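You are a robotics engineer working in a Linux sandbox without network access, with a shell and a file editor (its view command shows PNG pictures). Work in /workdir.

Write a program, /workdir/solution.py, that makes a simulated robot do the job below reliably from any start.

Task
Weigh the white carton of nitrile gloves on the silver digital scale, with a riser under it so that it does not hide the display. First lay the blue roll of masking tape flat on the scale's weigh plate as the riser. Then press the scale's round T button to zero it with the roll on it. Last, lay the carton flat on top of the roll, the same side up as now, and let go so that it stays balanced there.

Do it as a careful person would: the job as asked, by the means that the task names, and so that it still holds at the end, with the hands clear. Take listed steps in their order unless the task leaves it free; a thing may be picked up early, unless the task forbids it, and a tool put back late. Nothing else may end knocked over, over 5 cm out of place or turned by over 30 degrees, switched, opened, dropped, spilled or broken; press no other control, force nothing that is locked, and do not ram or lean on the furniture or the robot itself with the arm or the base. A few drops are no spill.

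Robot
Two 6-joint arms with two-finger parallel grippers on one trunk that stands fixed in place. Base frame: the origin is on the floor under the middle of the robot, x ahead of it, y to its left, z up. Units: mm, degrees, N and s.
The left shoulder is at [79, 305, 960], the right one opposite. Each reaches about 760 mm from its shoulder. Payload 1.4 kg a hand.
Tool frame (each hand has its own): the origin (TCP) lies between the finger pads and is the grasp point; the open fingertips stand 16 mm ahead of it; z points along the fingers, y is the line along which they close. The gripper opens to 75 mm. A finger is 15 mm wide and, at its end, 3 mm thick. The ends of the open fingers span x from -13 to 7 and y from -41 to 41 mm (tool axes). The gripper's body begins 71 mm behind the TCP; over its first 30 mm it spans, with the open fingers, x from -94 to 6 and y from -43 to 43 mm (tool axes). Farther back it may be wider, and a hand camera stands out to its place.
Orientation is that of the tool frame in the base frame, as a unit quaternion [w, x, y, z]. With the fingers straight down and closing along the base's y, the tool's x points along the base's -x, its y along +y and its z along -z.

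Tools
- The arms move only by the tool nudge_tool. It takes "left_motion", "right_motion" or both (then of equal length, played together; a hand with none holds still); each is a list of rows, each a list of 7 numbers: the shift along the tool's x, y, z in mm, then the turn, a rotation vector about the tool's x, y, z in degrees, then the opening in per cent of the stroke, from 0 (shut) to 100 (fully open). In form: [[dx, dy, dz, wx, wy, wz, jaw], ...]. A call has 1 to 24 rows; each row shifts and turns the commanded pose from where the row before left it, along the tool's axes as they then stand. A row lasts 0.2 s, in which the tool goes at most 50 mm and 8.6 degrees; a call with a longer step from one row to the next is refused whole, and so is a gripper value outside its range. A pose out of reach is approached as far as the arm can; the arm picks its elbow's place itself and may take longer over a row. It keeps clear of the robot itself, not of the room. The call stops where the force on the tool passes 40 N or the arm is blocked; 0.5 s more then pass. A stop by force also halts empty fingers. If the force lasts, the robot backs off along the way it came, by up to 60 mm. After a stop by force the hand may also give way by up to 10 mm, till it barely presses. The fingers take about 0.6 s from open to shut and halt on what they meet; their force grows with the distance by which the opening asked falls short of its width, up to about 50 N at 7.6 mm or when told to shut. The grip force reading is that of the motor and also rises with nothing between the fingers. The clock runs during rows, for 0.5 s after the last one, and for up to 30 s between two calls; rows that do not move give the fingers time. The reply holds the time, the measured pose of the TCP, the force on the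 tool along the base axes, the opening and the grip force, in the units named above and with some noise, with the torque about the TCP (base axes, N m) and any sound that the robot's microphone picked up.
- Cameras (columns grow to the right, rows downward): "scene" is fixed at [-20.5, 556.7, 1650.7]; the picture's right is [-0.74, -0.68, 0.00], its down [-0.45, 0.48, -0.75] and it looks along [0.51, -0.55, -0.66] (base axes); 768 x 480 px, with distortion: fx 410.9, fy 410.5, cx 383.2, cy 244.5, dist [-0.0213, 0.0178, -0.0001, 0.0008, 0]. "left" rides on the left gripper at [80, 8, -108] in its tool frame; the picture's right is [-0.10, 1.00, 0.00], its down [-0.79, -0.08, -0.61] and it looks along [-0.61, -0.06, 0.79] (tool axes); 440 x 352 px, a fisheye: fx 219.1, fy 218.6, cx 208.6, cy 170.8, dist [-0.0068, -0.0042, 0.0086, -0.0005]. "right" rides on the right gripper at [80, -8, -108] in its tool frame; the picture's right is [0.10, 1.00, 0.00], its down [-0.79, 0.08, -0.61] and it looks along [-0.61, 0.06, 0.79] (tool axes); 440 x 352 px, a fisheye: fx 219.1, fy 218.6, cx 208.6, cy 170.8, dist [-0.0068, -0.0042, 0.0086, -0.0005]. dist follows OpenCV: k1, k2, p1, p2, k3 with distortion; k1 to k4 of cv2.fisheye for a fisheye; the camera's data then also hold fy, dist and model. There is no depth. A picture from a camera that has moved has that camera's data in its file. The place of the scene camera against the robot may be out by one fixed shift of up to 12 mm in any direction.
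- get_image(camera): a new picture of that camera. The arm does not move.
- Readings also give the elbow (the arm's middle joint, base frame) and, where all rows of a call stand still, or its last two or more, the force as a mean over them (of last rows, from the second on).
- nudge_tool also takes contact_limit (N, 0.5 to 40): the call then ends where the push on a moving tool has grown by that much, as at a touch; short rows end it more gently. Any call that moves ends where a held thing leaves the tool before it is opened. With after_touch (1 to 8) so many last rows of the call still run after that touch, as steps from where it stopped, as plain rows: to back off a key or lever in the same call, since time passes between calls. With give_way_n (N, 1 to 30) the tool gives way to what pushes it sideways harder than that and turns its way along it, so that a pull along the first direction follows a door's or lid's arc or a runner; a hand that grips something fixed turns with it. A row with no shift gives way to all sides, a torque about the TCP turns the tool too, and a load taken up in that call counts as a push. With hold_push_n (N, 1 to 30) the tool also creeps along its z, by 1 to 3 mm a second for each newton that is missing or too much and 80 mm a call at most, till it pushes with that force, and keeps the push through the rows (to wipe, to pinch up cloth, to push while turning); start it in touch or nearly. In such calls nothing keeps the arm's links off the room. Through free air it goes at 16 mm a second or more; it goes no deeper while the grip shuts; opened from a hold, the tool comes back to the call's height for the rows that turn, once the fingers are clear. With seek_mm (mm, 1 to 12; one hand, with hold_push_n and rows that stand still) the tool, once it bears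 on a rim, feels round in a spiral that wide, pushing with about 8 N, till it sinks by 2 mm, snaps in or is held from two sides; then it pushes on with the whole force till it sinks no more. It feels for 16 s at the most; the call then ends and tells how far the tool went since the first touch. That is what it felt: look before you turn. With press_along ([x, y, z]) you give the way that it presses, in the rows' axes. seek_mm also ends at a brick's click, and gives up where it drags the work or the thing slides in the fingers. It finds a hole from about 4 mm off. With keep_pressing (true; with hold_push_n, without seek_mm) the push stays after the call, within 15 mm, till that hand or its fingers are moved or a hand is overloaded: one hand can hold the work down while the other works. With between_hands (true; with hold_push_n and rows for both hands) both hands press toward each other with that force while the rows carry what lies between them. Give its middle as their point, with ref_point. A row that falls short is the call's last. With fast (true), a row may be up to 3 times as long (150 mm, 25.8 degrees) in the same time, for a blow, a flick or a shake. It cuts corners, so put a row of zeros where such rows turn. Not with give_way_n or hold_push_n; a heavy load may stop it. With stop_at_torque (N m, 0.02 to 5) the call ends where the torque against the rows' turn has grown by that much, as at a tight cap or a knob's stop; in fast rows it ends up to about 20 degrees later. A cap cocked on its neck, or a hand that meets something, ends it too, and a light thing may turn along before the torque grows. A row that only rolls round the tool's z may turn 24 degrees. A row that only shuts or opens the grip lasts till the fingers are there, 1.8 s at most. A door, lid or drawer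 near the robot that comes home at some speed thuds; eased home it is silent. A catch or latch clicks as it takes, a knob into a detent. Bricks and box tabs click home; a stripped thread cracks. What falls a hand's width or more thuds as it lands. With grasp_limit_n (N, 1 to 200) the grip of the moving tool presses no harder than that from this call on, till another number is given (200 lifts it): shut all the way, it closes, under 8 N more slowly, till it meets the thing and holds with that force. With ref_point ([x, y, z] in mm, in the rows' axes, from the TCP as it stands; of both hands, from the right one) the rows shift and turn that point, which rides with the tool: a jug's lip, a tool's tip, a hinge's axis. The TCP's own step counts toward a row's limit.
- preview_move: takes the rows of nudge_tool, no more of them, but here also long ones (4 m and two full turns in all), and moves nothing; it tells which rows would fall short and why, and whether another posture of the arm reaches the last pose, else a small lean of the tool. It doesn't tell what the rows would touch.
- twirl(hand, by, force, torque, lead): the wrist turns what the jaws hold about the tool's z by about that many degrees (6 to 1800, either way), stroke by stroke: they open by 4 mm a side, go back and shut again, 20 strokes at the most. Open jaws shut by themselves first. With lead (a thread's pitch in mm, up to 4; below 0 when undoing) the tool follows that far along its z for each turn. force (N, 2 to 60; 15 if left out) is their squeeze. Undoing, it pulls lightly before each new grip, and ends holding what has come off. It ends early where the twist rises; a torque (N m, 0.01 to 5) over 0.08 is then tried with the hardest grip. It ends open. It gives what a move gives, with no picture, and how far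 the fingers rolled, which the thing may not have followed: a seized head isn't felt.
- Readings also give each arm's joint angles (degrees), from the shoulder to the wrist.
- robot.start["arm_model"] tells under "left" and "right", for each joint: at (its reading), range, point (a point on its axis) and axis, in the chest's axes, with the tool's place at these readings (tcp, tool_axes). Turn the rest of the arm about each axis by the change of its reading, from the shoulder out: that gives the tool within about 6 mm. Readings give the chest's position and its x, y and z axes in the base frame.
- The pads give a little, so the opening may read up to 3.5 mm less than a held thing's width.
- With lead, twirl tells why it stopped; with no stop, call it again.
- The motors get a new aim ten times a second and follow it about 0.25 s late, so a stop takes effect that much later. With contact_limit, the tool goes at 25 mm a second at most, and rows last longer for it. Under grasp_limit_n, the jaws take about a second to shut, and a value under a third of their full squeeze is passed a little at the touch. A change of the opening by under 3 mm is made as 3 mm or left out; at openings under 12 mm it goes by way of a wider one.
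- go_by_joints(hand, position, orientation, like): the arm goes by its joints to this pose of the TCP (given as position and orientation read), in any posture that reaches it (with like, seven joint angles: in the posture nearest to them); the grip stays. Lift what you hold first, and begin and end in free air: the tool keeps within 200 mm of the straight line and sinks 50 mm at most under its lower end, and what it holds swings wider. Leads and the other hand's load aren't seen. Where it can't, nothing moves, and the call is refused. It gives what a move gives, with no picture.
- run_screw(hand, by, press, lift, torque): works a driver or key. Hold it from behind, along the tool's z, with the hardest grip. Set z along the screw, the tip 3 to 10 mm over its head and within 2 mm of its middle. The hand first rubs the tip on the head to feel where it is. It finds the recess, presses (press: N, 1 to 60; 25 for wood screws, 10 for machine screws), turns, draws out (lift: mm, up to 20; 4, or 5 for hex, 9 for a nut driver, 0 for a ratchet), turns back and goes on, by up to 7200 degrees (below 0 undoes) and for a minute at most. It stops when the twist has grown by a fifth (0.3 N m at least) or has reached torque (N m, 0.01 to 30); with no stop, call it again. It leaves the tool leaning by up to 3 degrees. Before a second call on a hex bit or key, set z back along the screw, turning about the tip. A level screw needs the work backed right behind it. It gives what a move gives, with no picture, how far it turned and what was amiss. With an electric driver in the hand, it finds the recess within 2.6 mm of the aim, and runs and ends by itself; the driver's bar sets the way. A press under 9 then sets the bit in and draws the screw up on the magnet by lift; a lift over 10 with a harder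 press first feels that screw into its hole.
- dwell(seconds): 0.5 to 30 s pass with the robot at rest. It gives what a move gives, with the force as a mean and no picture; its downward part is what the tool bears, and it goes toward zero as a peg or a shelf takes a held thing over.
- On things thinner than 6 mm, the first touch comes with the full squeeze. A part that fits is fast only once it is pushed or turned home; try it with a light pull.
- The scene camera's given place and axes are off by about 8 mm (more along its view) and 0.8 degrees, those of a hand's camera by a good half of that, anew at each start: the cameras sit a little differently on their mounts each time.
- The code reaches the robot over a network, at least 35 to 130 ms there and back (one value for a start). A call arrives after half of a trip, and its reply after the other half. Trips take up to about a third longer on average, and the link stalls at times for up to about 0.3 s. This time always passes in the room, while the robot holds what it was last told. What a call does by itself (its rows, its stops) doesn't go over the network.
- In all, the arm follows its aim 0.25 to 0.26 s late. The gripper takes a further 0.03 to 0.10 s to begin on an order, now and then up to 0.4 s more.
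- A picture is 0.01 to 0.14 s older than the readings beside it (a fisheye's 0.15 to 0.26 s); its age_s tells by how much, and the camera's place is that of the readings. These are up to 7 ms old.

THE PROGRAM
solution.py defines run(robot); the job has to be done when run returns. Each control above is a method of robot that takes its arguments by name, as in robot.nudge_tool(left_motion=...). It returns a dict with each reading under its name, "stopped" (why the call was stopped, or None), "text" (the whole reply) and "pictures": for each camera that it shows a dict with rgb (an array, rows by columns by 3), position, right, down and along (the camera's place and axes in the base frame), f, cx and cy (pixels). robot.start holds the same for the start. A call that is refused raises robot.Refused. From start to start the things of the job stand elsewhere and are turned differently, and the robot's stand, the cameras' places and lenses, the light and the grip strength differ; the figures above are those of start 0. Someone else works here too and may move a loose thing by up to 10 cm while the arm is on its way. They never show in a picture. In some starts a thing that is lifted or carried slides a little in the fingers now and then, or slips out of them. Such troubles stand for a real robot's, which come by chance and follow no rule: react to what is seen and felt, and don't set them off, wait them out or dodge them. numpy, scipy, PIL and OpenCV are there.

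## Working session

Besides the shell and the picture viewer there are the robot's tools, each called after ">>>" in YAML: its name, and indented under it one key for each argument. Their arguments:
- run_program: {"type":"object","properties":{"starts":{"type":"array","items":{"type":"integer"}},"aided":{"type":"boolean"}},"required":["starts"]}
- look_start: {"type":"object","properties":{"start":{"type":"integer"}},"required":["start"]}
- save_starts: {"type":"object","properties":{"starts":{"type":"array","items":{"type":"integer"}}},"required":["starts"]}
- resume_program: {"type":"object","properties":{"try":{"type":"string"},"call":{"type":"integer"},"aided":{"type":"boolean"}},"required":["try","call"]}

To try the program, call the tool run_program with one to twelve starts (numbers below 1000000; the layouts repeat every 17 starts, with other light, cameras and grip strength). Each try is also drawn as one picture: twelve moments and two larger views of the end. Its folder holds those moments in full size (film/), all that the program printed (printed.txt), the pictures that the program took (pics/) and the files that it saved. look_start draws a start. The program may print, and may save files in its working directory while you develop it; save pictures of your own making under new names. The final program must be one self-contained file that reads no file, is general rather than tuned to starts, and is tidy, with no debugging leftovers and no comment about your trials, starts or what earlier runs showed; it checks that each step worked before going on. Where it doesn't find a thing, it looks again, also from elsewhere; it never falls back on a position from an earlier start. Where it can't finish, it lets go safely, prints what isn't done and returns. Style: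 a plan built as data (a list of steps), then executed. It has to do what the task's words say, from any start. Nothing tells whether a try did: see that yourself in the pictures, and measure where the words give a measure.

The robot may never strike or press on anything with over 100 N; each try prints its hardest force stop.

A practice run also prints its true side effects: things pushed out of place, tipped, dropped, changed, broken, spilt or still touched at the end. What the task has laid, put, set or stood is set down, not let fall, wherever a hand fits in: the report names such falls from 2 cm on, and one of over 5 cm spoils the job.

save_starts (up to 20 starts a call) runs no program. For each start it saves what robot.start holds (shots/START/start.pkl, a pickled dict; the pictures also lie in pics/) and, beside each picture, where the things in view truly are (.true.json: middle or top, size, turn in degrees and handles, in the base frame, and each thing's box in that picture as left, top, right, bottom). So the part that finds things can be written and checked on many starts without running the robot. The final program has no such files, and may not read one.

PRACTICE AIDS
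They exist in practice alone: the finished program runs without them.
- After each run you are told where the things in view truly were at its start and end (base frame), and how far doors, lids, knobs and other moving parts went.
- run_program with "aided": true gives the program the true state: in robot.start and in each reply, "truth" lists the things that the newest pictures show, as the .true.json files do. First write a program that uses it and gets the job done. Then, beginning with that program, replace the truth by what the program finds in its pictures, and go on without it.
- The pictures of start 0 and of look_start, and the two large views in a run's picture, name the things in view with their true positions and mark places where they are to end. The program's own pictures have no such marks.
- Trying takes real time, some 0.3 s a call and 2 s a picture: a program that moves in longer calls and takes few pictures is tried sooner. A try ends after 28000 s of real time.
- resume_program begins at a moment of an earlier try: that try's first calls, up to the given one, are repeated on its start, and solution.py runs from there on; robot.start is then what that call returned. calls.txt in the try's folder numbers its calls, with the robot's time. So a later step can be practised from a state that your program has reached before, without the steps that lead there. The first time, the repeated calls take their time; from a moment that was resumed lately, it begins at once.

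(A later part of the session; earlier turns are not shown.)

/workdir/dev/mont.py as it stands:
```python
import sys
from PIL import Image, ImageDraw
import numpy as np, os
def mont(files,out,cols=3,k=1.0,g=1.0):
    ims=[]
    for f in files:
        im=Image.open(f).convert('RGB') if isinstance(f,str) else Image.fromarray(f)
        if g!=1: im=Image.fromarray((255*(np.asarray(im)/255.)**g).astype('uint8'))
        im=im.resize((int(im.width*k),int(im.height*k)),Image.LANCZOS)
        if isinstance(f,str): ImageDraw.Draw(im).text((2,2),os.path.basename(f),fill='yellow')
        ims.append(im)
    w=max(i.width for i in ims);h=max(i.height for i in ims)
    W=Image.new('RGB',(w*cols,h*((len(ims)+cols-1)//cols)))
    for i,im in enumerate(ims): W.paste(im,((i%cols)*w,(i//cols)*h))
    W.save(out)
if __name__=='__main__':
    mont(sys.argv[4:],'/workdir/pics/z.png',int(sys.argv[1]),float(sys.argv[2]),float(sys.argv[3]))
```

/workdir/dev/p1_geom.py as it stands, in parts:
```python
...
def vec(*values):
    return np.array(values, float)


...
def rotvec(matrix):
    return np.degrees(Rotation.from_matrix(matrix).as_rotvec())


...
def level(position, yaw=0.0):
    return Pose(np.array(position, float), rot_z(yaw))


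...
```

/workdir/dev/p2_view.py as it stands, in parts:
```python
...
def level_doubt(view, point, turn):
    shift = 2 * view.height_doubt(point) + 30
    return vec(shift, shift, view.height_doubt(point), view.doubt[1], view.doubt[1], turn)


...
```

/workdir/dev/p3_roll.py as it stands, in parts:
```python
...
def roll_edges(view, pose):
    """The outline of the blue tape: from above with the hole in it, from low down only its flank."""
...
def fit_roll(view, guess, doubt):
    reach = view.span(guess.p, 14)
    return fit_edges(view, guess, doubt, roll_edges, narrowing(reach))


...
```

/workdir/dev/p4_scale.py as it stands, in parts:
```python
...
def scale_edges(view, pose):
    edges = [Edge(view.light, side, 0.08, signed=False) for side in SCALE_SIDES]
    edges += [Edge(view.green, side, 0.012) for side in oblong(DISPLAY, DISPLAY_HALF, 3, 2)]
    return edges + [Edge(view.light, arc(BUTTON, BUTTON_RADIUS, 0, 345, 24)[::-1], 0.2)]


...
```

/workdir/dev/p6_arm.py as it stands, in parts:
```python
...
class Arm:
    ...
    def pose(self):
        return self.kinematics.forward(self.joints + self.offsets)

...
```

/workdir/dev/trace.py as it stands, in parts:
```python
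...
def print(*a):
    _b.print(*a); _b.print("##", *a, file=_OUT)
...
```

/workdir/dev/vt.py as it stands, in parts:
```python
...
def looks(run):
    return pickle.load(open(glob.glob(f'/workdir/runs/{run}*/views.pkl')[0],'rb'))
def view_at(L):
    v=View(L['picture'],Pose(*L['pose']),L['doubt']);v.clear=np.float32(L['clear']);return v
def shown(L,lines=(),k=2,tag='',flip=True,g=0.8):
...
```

>>> run_program:
  starts: [17,19,20,21,23,24]

```text
start 17: the program ran to its end; ended at 136 s after 105 calls; force stops 0; side effects: none; picture: runs/020_start17/film.png
truly, at the start (base frame, mm): masking tape middle [620.0, 244.0, 952.0], turned 101.0 degrees; digital scale pan top [588.0, 70.0, 958.0], turned -90.0 degrees; digital scale tare button middle [484.0, 15.0, 959.0], slid to -0.0 (shut 0.0, open 2.0); box of nitrile gloves middle [590.0, -220.0, 1098.0], turned -90.0 degrees; bolt middle [516.0, -253.0, 958.0], turned 82.0 degrees; bolt middle [529.0, -253.0, 953.0], turned 95.0 degrees; bolt middle [537.0, -249.0, 961.0], turned 78.0 degrees; bolt middle [562.0, -252.0, 953.0], turned 66.0 degrees; bolt middle [516.0, -191.0, 960.0], turned -96.0 degrees; bolt middle [572.0, -255.0, 958.0], turned 86.0 degrees; bolt middle [528.0, -187.0, 953.0], turned -94.0 degrees; bolt middle [538.0, -188.0, 960.0], turned -97.0 degrees; bolt middle [592.0, -253.0, 953.0], turned 86.0 degrees; bolt middle [560.0, -187.0, 953.0], turned -70.0 degrees; bolt middle [606.0, -252.0, 953.0], turned 97.0 degrees; bolt middle [575.0, -186.0, 956.0], turned -89.0 degrees
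truly, at the end (base frame, mm): masking tape middle [582.0, 71.0, 970.0], turned 90.0 degrees; digital scale tare button middle [484.0, 15.0, 959.0], slid to -0.0 (shut 0.0, open 2.0); box of nitrile gloves middle [579.0, 71.0, 1016.0], turned -90.0 degrees; bolt middle [516.0, -253.0, 958.0], turned 82.0 degrees; bolt middle [529.0, -253.0, 953.0], turned 95.0 degrees; bolt middle [537.0, -249.0, 961.0], turned 78.0 degrees; bolt middle [562.0, -252.0, 953.0], turned 66.0 degrees; bolt middle [515.0, -191.0, 959.0], turned -96.0 degrees; bolt middle [572.0, -255.0, 958.0], turned 86.0 degrees; bolt middle [528.0, -187.0, 953.0], turned -94.0 degrees; bolt middle [538.0, -188.0, 960.0], turned -97.0 degrees; bolt middle [592.0, -253.0, 953.0], turned 86.0 degrees; parts bin middle [590.0, -220.0, 1002.0], turned -90.0 degrees; bolt middle [560.0, -187.0, 953.0], turned -70.0 degrees; bolt middle [606.0, -252.0, 953.0], turned 97.0 degrees; bolt middle [575.0, -186.0, 956.0], turned -89.0 degrees
truly, parts that move: digital scale tare button slides from 0 (shut) to 2 (open) mm: -0 at the start, -0 to 2 on the way, -0 at the end
Done: the carton lies on the roll on the zeroed scale.

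start 19: the program ran to its end; ended at 378 s after 287 calls; force stops 0; side effects: none; picture: runs/020_start19/film.png
truly, at the start (base frame, mm): masking tape middle [572.0, 141.0, 952.0], turned -157.0 degrees; digital scale pan top [588.0, -40.0, 958.0], turned -90.0 degrees; digital scale tare button middle [484.0, -95.0, 959.0], slid to -0.0 (shut 0.0, open 2.0); box of nitrile gloves middle [590.0, -270.0, 1098.0], turned -90.0 degrees; bolt middle [502.0, -303.0, 953.0], turned 75.0 degrees; bolt middle [497.0, -238.0, 953.0], turned -109.0 degrees; bolt middle [516.0, -241.0, 960.0], turned -96.0 degrees; bolt middle [528.0, -237.0, 953.0], turned -94.0 degrees; bolt middle [538.0, -238.0, 960.0], turned -97.0 degrees; bolt middle [560.0, -237.0, 953.0], turned -70.0 degrees; bolt middle [575.0, -236.0, 956.0], turned -89.0 degrees; parts bin middle [590.0, -270.0, 1002.0], turned -90.0 degrees; bolt middle [589.0, -237.0, 953.0], turned -105.0 degrees; bolt middle [599.0, -239.0, 959.0], turned -112.0 degrees; digital scale middle [570.0, -40.0, 949.0], turned -90.0 degrees; raw timing cover middle [228.0, -784.0, 735.0], turned -93.0 degrees
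truly, at the end (base frame, mm): masking tape middle [583.0, -40.0, 970.0], turned -171.0 degrees; digital scale tare button middle [484.0, -95.0, 959.0], slid to -0.0 (shut 0.0, open 2.0); box of nitrile gloves middle [582.0, -43.0, 1016.0], turned -89.0 degrees; bolt middle [499.0, -302.0, 953.0], turned 73.0 degrees; bolt middle [497.0, -238.0, 953.0], turned -108.0 degrees; bolt middle [515.0, -242.0, 959.0], turned -97.0 degrees; bolt middle [529.0, -238.0, 953.0], turned -95.0 degrees; bolt middle [539.0, -240.0, 960.0], turned -98.0 degrees; bolt middle [561.0, -238.0, 953.0], turned -72.0 degrees; parts bin middle [591.0, -272.0, 1002.0], turned -91.0 degrees; bolt middle [576.0, -238.0, 956.0], turned -89.0 degrees; bolt middle [607.0, -304.0, 953.0], turned 97.0 degrees; bolt middle [590.0, -239.0, 953.0], turned -104.0 degrees; bolt middle [622.0, -304.0, 953.0], turned 107.0 degrees; bolt middle [600.0, -241.0, 958.0], turned -112.0 degrees; bolt middle [624.0, -240.0, 953.0], turned -88.0 degrees
truly, parts that move: digital scale tare button slides from 0 (shut) to 2 (open) mm: -0 at the start, -0 to 2 on the way, -0 at the end
While trying to lay the roll on the weigh plate: the fingers did not get astride the roll.
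This has not worked yet: lay the roll on the weigh plate.
While trying to lay the roll on the weigh plate: the scale does not show from nearby.
This has not worked yet: lay the roll on the weigh plate.
While trying to lay the carton on the roll: the fingers did not get around the carton's end.
This has not worked yet: lay the carton on the roll.
While trying to lay the carton on the roll: the right hand cannot bring the carton to the roll.
This has not worked yet: lay the carton on the roll.
Done: the carton lies on the roll on the zeroed scale.

start 20: the program ran to its end; ended at 140 s after 106 calls; force stops 0; side effects: none; picture: runs/020_start20/film.png
truly, at the start (base frame, mm): masking tape middle [506.0, 324.0, 952.0], turned -45.0 degrees; digital scale pan top [588.0, 131.0, 958.0], turned -90.0 degrees; digital scale tare button middle [484.0, 76.0, 959.0], slid to -0.0 (shut 0.0, open 2.0); box of nitrile gloves middle [590.0, -170.0, 1098.0], turned -90.0 degrees; bolt middle [516.0, -203.0, 958.0], turned 82.0 degrees; bolt middle [529.0, -203.0, 953.0], turned 95.0 degrees; bolt middle [537.0, -199.0, 961.0], turned 78.0 degrees; bolt middle [562.0, -202.0, 953.0], turned 66.0 degrees; bolt middle [572.0, -205.0, 958.0], turned 86.0 degrees; bolt middle [592.0, -203.0, 953.0], turned 86.0 degrees; bolt middle [606.0, -202.0, 953.0], turned 97.0 degrees; raw timing cover middle [228.0, -684.0, 735.0], turned -93.0 degrees; digital scale middle [570.0, 131.0, 949.0], turned -90.0 degrees; parts bin middle [590.0, -170.0, 1002.0], turned -90.0 degrees; chip brush middle [-20.0, -630.0, 759.0], turned -87.0 degrees
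truly, at the end (base frame, mm): masking tape middle [587.0, 131.0, 970.0], turned -62.0 degrees; digital scale pan top [588.0, 131.0, 958.0], turned -90.0 degrees; digital scale tare button middle [484.0, 76.0, 959.0], slid to -0.0 (shut 0.0, open 2.0); box of nitrile gloves middle [586.0, 133.0, 1016.0], turned -90.0 degrees; bolt middle [516.0, -203.0, 958.0], turned 82.0 degrees; bolt middle [529.0, -203.0, 953.0], turned 95.0 degrees; bolt middle [537.0, -199.0, 961.0], turned 78.0 degrees; bolt middle [562.0, -202.0, 953.0], turned 66.0 degrees; bolt middle [572.0, -205.0, 958.0], turned 86.0 degrees; bolt middle [592.0, -203.0, 953.0], turned 86.0 degrees; parts bin middle [590.0, -170.0, 1002.0], turned -90.0 degrees; bolt middle [606.0, -202.0, 953.0], turned 97.0 degrees; digital scale middle [570.0, 131.0, 949.0], turned -90.0 degrees; bolt middle [621.0, -202.0, 953.0], turned 107.0 degrees; bolt middle [575.0, -136.0, 956.0], turned -89.0 degrees; bolt middle [589.0, -137.0, 953.0], turned -105.0 degrees
truly, parts that move: digital scale tare button slides from 0 (shut) to 2 (open) mm: -0 at the start, -0 to 2 on the way, -0 at the end
Done: the carton lies on the roll on the zeroed scale.

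start 21: the program ran to its end; ended at 138 s after 97 calls; force stops 0; side effects: none; picture: runs/020_start21/film.png
truly, at the start (base frame, mm): masking tape middle [608.0, 220.0, 952.0], turned 80.0 degrees; digital scale pan top [538.0, -18.0, 958.0], turned -90.0 degrees; digital scale tare button middle [434.0, -73.0, 959.0], slid to -0.0 (shut 0.0, open 2.0); box of nitrile gloves middle [540.0, -320.0, 1098.0], turned -90.0 degrees; bolt middle [466.0, -353.0, 958.0], turned 82.0 degrees; bolt middle [487.0, -349.0, 961.0], turned 78.0 degrees; bolt middle [447.0, -288.0, 953.0], turned -109.0 degrees; bolt middle [466.0, -291.0, 960.0], turned -96.0 degrees; bolt middle [512.0, -352.0, 953.0], turned 66.0 degrees; bolt middle [478.0, -287.0, 953.0], turned -94.0 degrees; bolt middle [522.0, -355.0, 958.0], turned 86.0 degrees; bolt middle [488.0, -288.0, 960.0], turned -97.0 degrees; bolt middle [542.0, -353.0, 953.0], turned 86.0 degrees; bolt middle [510.0, -287.0, 953.0], turned -70.0 degrees; parts bin middle [540.0, -320.0, 1002.0], turned -90.0 degrees; bolt middle [525.0, -286.0, 956.0], turned -89.0 degrees
truly, at the end (base frame, mm): masking tape middle [535.0, -18.0, 970.0], turned 56.0 degrees; digital scale pan top [538.0, -18.0, 958.0], turned -90.0 degrees; digital scale tare button middle [434.0, -73.0, 959.0], slid to -0.0 (shut 0.0, open 2.0); box of nitrile gloves middle [536.0, -14.0, 1016.0], turned -91.0 degrees; bolt middle [487.0, -349.0, 961.0], turned 78.0 degrees; bolt middle [479.0, -353.0, 953.0], turned 95.0 degrees; bolt middle [488.0, -288.0, 960.0], turned -97.0 degrees; bolt middle [512.0, -352.0, 953.0], turned 66.0 degrees; bolt middle [522.0, -355.0, 958.0], turned 86.0 degrees; bolt middle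 [510.0, -287.0, 953.0], turned -70.0 degrees; parts bin middle [540.0, -320.0, 1002.0], turned -90.0 degrees; bolt middle [542.0, -353.0, 953.0], turned 86.0 degrees; bolt middle [525.0, -286.0, 956.0], turned -89.0 degrees; bolt middle [556.0, -352.0, 953.0], turned 97.0 degrees; bolt middle [539.0, -287.0, 953.0], turned -105.0 degrees; bolt middle [549.0, -289.0, 959.0], turned -112.0 degrees
truly, parts that move: digital scale tare button slides from 0 (shut) to 2 (open) mm: -0 at the start, -0 to 2 on the way, -0 at the end
Done: the carton lies on the roll on the zeroed scale.

start 23: the program ran to its end; ended at 216 s after 163 calls; force stops 0; side effects: none; picture: runs/020_start23/film.png
truly, at the start (base frame, mm): masking tape middle [618.0, 379.0, 952.0], turned -141.0 degrees; digital scale pan top [599.0, 90.0, 958.0], turned -90.0 degrees; digital scale tare button middle [495.0, 35.0, 959.0], slid to -0.0 (shut 0.0, open 2.0); box of nitrile gloves middle [690.0, -170.0, 1098.0], turned -90.0 degrees; bolt middle [616.0, -203.0, 958.0], turned 82.0 degrees; bolt middle [629.0, -203.0, 953.0], turned 95.0 degrees; bolt middle [637.0, -199.0, 961.0], turned 78.0 degrees; digital scale middle [581.0, 90.0, 949.0], turned -90.0 degrees; raw timing cover middle [328.0, -684.0, 735.0], turned -93.0 degrees; parts bin middle [690.0, -170.0, 1002.0], turned -90.0 degrees; chip brush middle [80.0, -630.0, 759.0], turned -87.0 degrees
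truly, at the end (base frame, mm): masking tape middle [600.0, 96.0, 970.0], turned -154.0 degrees; digital scale pan top [599.0, 90.0, 958.0], turned -90.0 degrees; digital scale tare button middle [495.0, 35.0, 959.0], slid to -0.0 (shut 0.0, open 2.0); box of nitrile gloves middle [598.0, 101.0, 1016.0], turned -86.0 degrees; bolt middle [616.0, -203.0, 958.0], turned 82.0 degrees; bolt middle [629.0, -203.0, 953.0], turned 95.0 degrees; bolt middle [637.0, -199.0, 961.0], turned 78.0 degrees
truly, parts that move: digital scale tare button slides from 0 (shut) to 2 (open) mm: -0 at the start, -0 to 2 on the way, -0 at the end
While trying to zero the scale with its T button: the roll has shifted.
This has not worked yet: zero the scale with its T button.
Done: the carton lies on the roll on the zeroed scale.

start 24: the program ran to its end; ended at 135 s after 96 calls; force stops 0; side effects: none; picture: runs/020_start24/film.png
truly, at the start (base frame, mm): masking tape middle [590.0, 191.0, 952.0], turned 9.0 degrees; digital scale pan top [526.0, -10.0, 958.0], turned -90.0 degrees; digital scale tare button middle [422.0, -65.0, 959.0], slid to -0.0 (shut 0.0, open 2.0); box of nitrile gloves middle [590.0, -270.0, 1098.0], turned -90.0 degrees; bolt middle [516.0, -303.0, 958.0], turned 82.0 degrees; bolt middle [529.0, -303.0, 953.0], turned 95.0 degrees; bolt middle [537.0, -299.0, 961.0], turned 78.0 degrees; bolt middle [516.0, -241.0, 960.0], turned -96.0 degrees; bolt middle [562.0, -302.0, 953.0], turned 66.0 degrees; bolt middle [528.0, -237.0, 953.0], turned -94.0 degrees; bolt middle [538.0, -238.0, 960.0], turned -97.0 degrees; bolt middle [572.0, -305.0, 958.0], turned 86.0 degrees; bolt middle [560.0, -237.0, 953.0], turned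 -70.0 degrees; bolt middle [592.0, -303.0, 953.0], turned 86.0 degrees; bolt middle [575.0, -236.0, 956.0], turned -89.0 degrees; bolt middle [606.0, -302.0, 953.0], turned 97.0 degrees
truly, at the end (base frame, mm): masking tape middle [526.0, -13.0, 970.0], turned -10.0 degrees; digital scale pan top [526.0, -10.0, 958.0], turned -90.0 degrees; digital scale tare button middle [422.0, -65.0, 959.0], slid to -0.0 (shut 0.0, open 2.0); box of nitrile gloves middle [525.0, -9.0, 1016.0], turned -90.0 degrees; bolt middle [572.0, -305.0, 958.0], turned 86.0 degrees; bolt middle [592.0, -303.0, 953.0], turned 86.0 degrees; parts bin middle [590.0, -270.0, 1002.0], turned -90.0 degrees; bolt middle [606.0, -302.0, 953.0], turned 97.0 degrees; bolt middle [575.0, -236.0, 956.0], turned -89.0 degrees; bolt middle [589.0, -237.0, 953.0], turned -105.0 degrees; bolt middle [621.0, -302.0, 953.0], turned 107.0 degrees; bolt middle [599.0, -239.0, 959.0], turned -112.0 degrees; bolt middle [622.0, -237.0, 953.0], turned -86.0 degrees; bolt middle [654.0, -303.0, 953.0], turned 79.0 degrees; bolt middle [647.0, -238.0, 953.0], turned -110.0 degrees; bolt middle [678.0, -303.0, 953.0], turned 94.0 degrees
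truly, parts that move: digital scale tare button slides from 0 (shut) to 2 (open) mm: -0 at the start, -0 to 2 on the way, -0 at the end
Done: the carton lies on the roll on the zeroed scale.
```

```bash
cd /workdir/runs; grep -v "learn\|^ grip\|fingers [lr]" 020_start19/trace.txt | cut -c1-130 | awk '/^  look/{printf "%s", $2; next} {print}' | sed 's/  */ /g' | sed -n '1,135p'
```

```text
STEP look over the bench real 0
 found scale [567.9 -61.1 968.7] [-0.7 -0.3 -0.7] q0.63
 found roll [556 139.7 936] [0.6 0 0] q1.00
 found carton [571 -281.8 1101] [-0.7 -0.2 -0.3] q0.94
STEP raise the hands real 3
 t3 l [300 376 1010] err [-0.3 -0.2 -1] [-0.1 0.1 -0.1] sl7 w75.0 
 t6 l [301 398 1130] err [-0.7 1 0.7] [0.4 0.1 0.2] sl14 w75.0 
 t8 r [292 -375 1010] err [-0.5 0.5 -1.4] [0.1 0.6 0] sl6 w75.0 
 t12 r [301 -397 1130] err [-0.4 -0.8 1.8] [-0.2 0 -0.2] sl13 w75.0 
STEP find the scale, the roll and the carton real 18
STEP lay the roll on the weigh plate real 18
 t15 l [442 177 1075] err [1.9 -1.2 -0.6] [-0.6 -0.2 0.1] sl21 w75.0 
#0 found roll [586.1 135.5 957.3] [2.7 -6.3 0] q1.00
 t17 l [421 43 1093] err [-0.7 -0.8 1.1] [-0.1 -0.1 -0.3] sl14 w75.0 
#1 found scale NONE
 found scale [567.7 -61.2 968.8] [-0.7 -0.4 -0.8] q0.50
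 t19 l [429 37 1093] err [-0.7 -0.7 0.8] [-0.2 -0 -0.3] sl11 w75.0 
#2 found scale NONE
 found scale [567.5 -61.5 969.1] [-0.7 -0.4 -0.7] q0.49
 take RollTake(side=1, tilt=45, yaw=-19.026443260212925, lean=0)
 t25 l [498 191 1061] err [-1 2.1 -2.5] [0.4 0.4 0.3] sl50 w48.0 
#3 found roll [560.3 131.9 940.6] [0.8 -1.5 -0] q0.96
 t26 l [548 180 1003] err [0.8 -0.9 2.7] [-0.4 -0.5 -0] sl62 w48.0 
#4 found roll [552.9 126.5 940.1] [0.5 -0.4 0] q0.93
 t28 l [546 176 1003] err [0.8 -0.3 -1.7] [-0 0.1 -0.2] sl62 w48.0 
#5 found roll [552.1 126.5 939.1] [0.4 0.1 0] q0.94
 t30 l [567 170 961] err [-0.4 -0.5 -0] [-0.1 0.1 -0.2] sl69 w48.0 
#6 found roll NONE
## While trying to lay the roll on the weigh plate: the fingers did not get astride the roll.
## This has not worked yet: lay the roll on the weigh plate.
 t34 l [567 170 961] err [0 0 0] [0 0 0] sl69 w48.0 relax 
 t36 l [546 175 1003] err [-0.1 -0.1 -3.4] [0.2 0.6 0.2] sl62 w48.0 
STEP lay the roll on the weigh plate real 54
 t38 l [439 166 1075] err [-0.5 0.5 -1.1] [-0.1 -0 -0.1] sl26 w48.0 
#7 found roll [552.7 128.3 941.6] [0.1 -0.7 -0] q1.00
 t40 l [421 43 1093] err [0.2 -0 1.5] [-0.1 -0.3 0.3] sl15 w48.0 
#8 found scale NONE
 found scale [567.8 -61.2 968.8] [-0.8 -0.4 -0.8] q0.49
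 t43 l [429 37 1093] err [0.8 1.3 0.2] [0.1 0 0.1] sl11 w48.0 
#9 found scale NONE
 found scale [568.4 -60.1 967.9] [-0.7 -0.5 -0.8] q0.50
 take RollTake(side=1, tilt=45, yaw=-19.344404830000176, lean=0)
 t48 l [489 192 1061] err [-0.2 -0.5 -2.4] [-0.1 0.5 -0.3] sl52 w48.0 
#10 found roll [551.7 128.3 938.6] [-0.2 0.1 -0] q0.97
 t50 l [547 178 1003] err [0.1 1.4 1] [-0 -0.2 0.1] sl62 w48.0 
#11 found roll [551.9 126.9 940.4] [-0 0 0] q0.97
 t51 l [546 177 1003] err [0.4 -0.4 0.1] [0.2 -0 0] sl62 w48.0 
#12 found roll [551.8 125.2 940.1] [0.1 0 0] q0.96
 t54 l [567 169 961] err [-0.6 0.1 -1] [0.1 -0 -0.1] sl69 w48.0 
#13 found roll [551 123.8 940.9] [-0.2 2.1 0] q0.66
 t57 l [546 175 1003] err [1.8 1.1 -2] [0.2 0.1 0.1] sl61 w18.2 
#14 held roll [530.3 137.1 987.8] moved [-2 5.5 7.9] [-1.7 -2.2 -0] q0.78 w 18.2
 t61 l [556 -27 1004] err [-0 0.1 2.5] [-0.4 -0.2 0.2] sl23 w18.2 
#15 held roll [528.6 -60.7 988.8] moved [0.2 -1.1 -3.8] [3.5 1.1 0] q0.82 w 18.2
 found scale NONE
 t63 l [520 -21 1019] err [-1.1 0.9 0.5] [0.2 0.1 -0.2] sl38 w18.2 
#16 held roll [496.8 -57.3 1004.3] moved [-0.3 0.8 0.9] [-0.4 -0.7 -0] q0.84 w 18.2
 found scale NONE
 t65 l [521 18 1043] err [1.3 -0.4 0.7] [0.2 -0.2 0.1] sl38 w18.2 
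#17 held roll [500.5 -19.2 1028.6] moved [-0 0.4 0.1] [0.1 -0.1 0] q0.81 w 18.2
 found scale NONE
 t68 l [583 -19 993] err [1.5 -2.6 0.4] [-0.4 -0.5 -0.1] sl3 w18.2 
#18 held roll [562.8 -58.4 978.6] moved [-0.3 0.2 0.1] [-0.7 0.5 0] q0.73 w 18.2
 t69 l [588 -22 983] err [3.6 -3.6 -0.2] [-0.7 -0.6 -0.1] sl3 w18.2 
 t70 l [588 -22 983] err [-3.1 0.8 -0.2] [0.1 0.5 -0.1] sl3 w18.2 
 t71 l [588 -22 983] err [-2.6 1.3 4.1] [0 0.1 -0.1] sl3 w18.2 
 t72 l [588 -22 983] err [1.6 -1.1 -0.5] [-0.2 -0.2 -0] sl3 w18.2 
 t74 l [590 -24 970] err [0.7 -0.1 10.5] [-0.4 -1.2 -0.1] sl6 w18.2 
 t76 l [591 -24 981] err [0 0 0] [0 0 0] sl6 w18.2 relax 
 t79 l [572 -12 1023] err [0.2 -0.4 -3.7] [0.2 0.3 -0.1] sl6 w48.2 
 t82 l [422 44 1093] err [-0.9 1.3 -4.1] [0.7 0.7 0.1] sl15 w48.2 
#19 found scale NONE
 found scale [567.6 -61.6 969] [-0.7 -0.4 -0.8] q0.49
 t84 l [429 37 1093] err [0.9 -1.4 0.9] [-0.1 -0.4 -0.1] sl11 w48.2 
#20 found scale NONE
 found scale [567.8 -61.4 968.9] [-0.7 -0.4 -0.8] q0.46
## While trying to lay the roll on the weigh plate: the scale does not show from nearby.
## This has not worked yet: lay the roll on the weigh plate.
 t89 l [431 36 1093] err [0 0 0] [0 0 0] sl11 w48.2 relax 
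STEP lay the roll on the weigh plate real 141
 t94 l [301 398 1130] err [-0.1 -0.9 -0.1] [-0.3 -0.2 -0.1] sl18 w48.2 
 t98 r [295 -189 1130] err [-1.2 -0.2 2.7] [1 -0.6 0.2] sl13 w75.0 
 t100 r [461 -111 1093] err [-3.6 0.6 0.2] [-0.2 0.5 0] sl11 w75.0 
#21 found roll [594.5 -47.8 944.3] [-1.4 0.2 -0] q0.97
 t101 r [459 -112 1093] err [0.7 0.1 -0.2] [-0 0 0.2] sl11 w75.0 
#22 found scale [589.7 -36.3 955.6] [0.7 1.6 2.6] q0.73
 take RollTake(side=-1, tilt=45, yaw=25.627753144770693, lean=0)
 t105 r [541 -114 1078] err [-3.3 0.1 2.8] [-0.1 0 -0] sl36 w48.0 
#23 found roll [597.9 -48.8 962.3] [-0.5 -1.6 0] q0.96
 take RollTake(side=-1, tilt=40, yaw=25.152482928919135, lean=0)
 t109 r [302 -205 1130] err [3.7 1.1 1.6] [0.3 -0.6 0.3] sl14 w48.0 
 t113 r [593 -99 1021] err [2.9 -0.5 0.3] [-0.3 -0.6 -0.1] sl7 w48.0 
#24 found roll [593.8 -49.9 961.9] [-0.2 -0.2 0] q0.97
 t114 r [594 -99 1021] err [-1.7 -1.5 -2.8] [-0.3 0.7 0] sl6 w48.0 
 t115 r [594 -99 1021] err [-0.1 -0.7 3.3] [0.2 -0 -0.1] sl6 w48.0 
 t116 r [594 -99 1021] err [-0.6 1.2 -1.2] [-0 0 0.1] sl6 w48.0 
#25 found roll [593.8 -47.1 958.3] [-0.1 -0 -0] q0.97
 t118 r [614 -89 979] err [-2.7 -1 -1] [-0.1 0.4 0] sl8 w48.0 
#26 found roll [594.6 -45.9 958.5] [-0.1 -0.1 0] q0.90
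 t122 r [593 -97 1021] err [-1.7 0.5 -7.4] [-0.2 1.4 0.2] sl6 w18.8 
#27 held roll [572.8 -52.8 994.4] moved [1.9 1.4 1.4] [0.4 -0.1 -0] q1.00 w 18.8
 t124 r [573 -83 1006] err [-0.3 -2.4 0.8] [-0.1 0.1 -0.3] sl25 w18.5 
#28 held roll [554.5 -40.7 988.1] moved [0.7 0.7 1.1] [2.2 -1 -0] q1.00 w 18.5
 found scale [591.7 -37.7 955.7] [-0 0 1.5] q0.57
 t126 r [595 -87 998] err [-0.7 0.6 1.3] [0 0.2 0.4] sl3 w18.5 
#29 held roll [583.5 -40.1 979.4] moved [-0 -0.2 -0] [-0.2 0 -0] q1.00 w 18.5
 t127 r [600 -85 987] err [-1.1 0.7 6] [0 -0.3 0.1] sl5 w18.5 
 t128 r [600 -85 987] err [0.6 -1.2 1.2] [0.1 -0.3 -0.1] sl5 w18.5 
 t130 r [603 -84 974] err [-2.6 0.2 7.4] [0.2 -0.3 -0.1] sl8 w18.5 
 t132 r [598 -85 980] err [0 0 0] [0 0 0] sl8 w18.5 relax 
 t136 r [578 -93 1022] err [0.7 -1.4 -4.6] [-0.2 0.3 0.1] sl6 w48.5 
 t138 r [457 -104 1092] err [-0.3 -0.3 -2.7] [-0.4 0.4 0.1] sl11 w48.5 
#30 found scale [590.1 -33.4 951.6] [1 2.3 2.3] q0.71
 found roll [594.2 -35 959.8] [0.4 -1.6 -0] q0.98
 offset [-2.97 0.69 -0.05]
STEP zero the scale with its T button real 221
 t141 r [448 -115 1049] err [0.7 -0.1 0.7] [0.3 -0.2 0] sl16 w0.0 
#31 found scale [595.7 -38.1 960.1] [0.5 -0.4 1] q0.72
 t144 r [492 -96 1006] err [-2.1 0.7 0.1] [-0.1 0.2 -0.1] sl21 w0.0 
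 t145 r [492 -96 1006] err [1.5 1.5 0.7] [-0.1 -0.1 0.3] sl21 w0.0 
 t146 r [492 -96 1006] err [1 0.7 -0.1] [0 -0.1 -0.1] sl21 w0.0 
#32 found scale [595.4 -40.4 960.5] [0.1 -0.3 0.8] q0.65
 t147 r [492 -97 993] err [-1.1 0 -2.1] [-0.2 0.4 -0.1] sl25 w0.0 
 t148 r [492 -97 993] err [-1.2 -0.1 -1.9] [-0.2 0.4 -0.1] sl25 w0.0 
 t149 r [492 -97 993] err [-0.2 -0.3 -0] [-0.1 -0.2 0.2] sl25 w0.0 
#33 found scale [595.3 -40 958.9] [0 -0.1 1] q0.67
 t150 r [492 -97 988] err [-0.5 -0.5 2.1] [-0.1 0.1 -0] sl26 w0.0 
 t151 r [492 -97 988] err [-0.7 -0.9 -0.6] [-0.1 0.2 -0.1] sl26 w0.0 
 t154 r [492 -97 967] err [-0.8 -0.9 12.5] [0.3 -0.7 -0.1] sl32 w0.0 click
#34 t155 r [492 -97 1004] err [-2.2 -2 -0.9] [-0 0.4 -0.2] sl22 w0.0 
 t157 r [446 -118 1049] err [-0.4 -1.1 -0.4] [-0.4 0.3 0.3] sl17 w0.0 
#35 found scale [592.7 -37.8 956] [0.1 0.2 1.3] q0.73
 t159 r [459 -104 1092] err [0.3 -0.4 0.6] [0.1 0.2 -0.3] sl10 w0.0 
#36 found scale [593.6 -38 955.7] [-0.1 -0 1.2] q0.74
 found roll [591.5 -36.7 956.9] [0.6 -1.1 -0] q1.00
```

```bash
cd /workdir/dev; python3 - <<'EOF'
from vt import *
A=looks('020_start19')
ims=[]
for i in (1,8,16):
    L=A[i];v=view_at(L);sc=level([567.8,-61.2,958],-.8);print(i,L['doubt'],L['offsets'].round(1))
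    ims.append(shown(L,[sc(e.points) for e in scale_edges(v,sc)],k=1.2,tag='#%d'%i))
for i in (6,13,14):
    L=A[i];v=view_at(L);r=level([552,126.5,940 if i<14 else 982]) if i<14 else level([532,131,980]);f=fit_roll(v,r,level_doubt(v,r.p,.1)+vec(0,0,10,6,6,0));print(i,v.pose.p.round(),f.pose.p.round(1),rotvec(f.pose.R).round(1),f.quality)
    ims.append(shown(L,[f.pose(e.points) for e in roll_edges(v,f.pose)],k=1.2,tag='#%d'%i))
mont(ims,'/workdir/pics/z.png',3)
EOF
grep "learn\|fingers" ../runs/020_start19/trace.txt | head -12
```

```text
1 (np.float64(7.588278381254253), np.float64(1.7091878902991053)) [-0.   0.1  0.4  3.3 -2.7  1.6]
8 (np.float64(6.706404461858181), np.float64(1.3573735528588304)) [-0.  -0.   0.3  4.7 -3.4  2.9]
16 (np.float64(8.900597900460777), np.float64(1.463014629313526)) [-0.   0.4 -0.1  4.1 -3.2  2.6]
6 [441. 220. 977.] [550.9 125.3 941.9] [-0.6  1.8  0. ] 0.5863587752632473
13 [441. 220. 976.] [551.  123.8 940.9] [-0.2  2.1  0. ] 0.6586833345717278
14 [ 422.  226. 1018.] [530.2 137.5 988. ] [-1.3 -2.3 -0. ] 0.813193851047092
   fingers left [-5.09 2.13 -0.67] 1.0
   fingers right [-2.61 -3.02 1.04] 0.97
   learn [-17.3 -2.7 6.3] off [-0 0.1 0.4 3.3 -2.7 1.6]
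   learn [-0.6 -0.8 1.5] off [-0 -0 0.3 4.4 -3 2.5]
   learn [-0.1 -0.5 0.4] off [-0 -0 0.2 4.6 -3.2 2.9]
   learn [0.9 -0.4 -0.1] off [-0 -0.1 0.3 4.5 -3.3 3]
## While trying to lay the roll on the weigh plate: the fingers did not get astride the roll.
   learn [-1.6 -0.1 0.7] off [-0 -0 0.3 4.7 -3.4 2.9]
   learn [1.4 0.2 -0.1] off [-0 -0.1 0.2 4.7 -3.4 2.8]
   learn [-0.4 0 -0] off [-0 -0 0.2 4.6 -3.4 2.8]
   learn [-0.1 -0.1 -0] off [-0 -0 0.2 4.6 -3.4 2.8]
   learn [-0.9 0.2 -2.1] off [-0 0.4 -0.1 4.1 -3.2 2.6]
```

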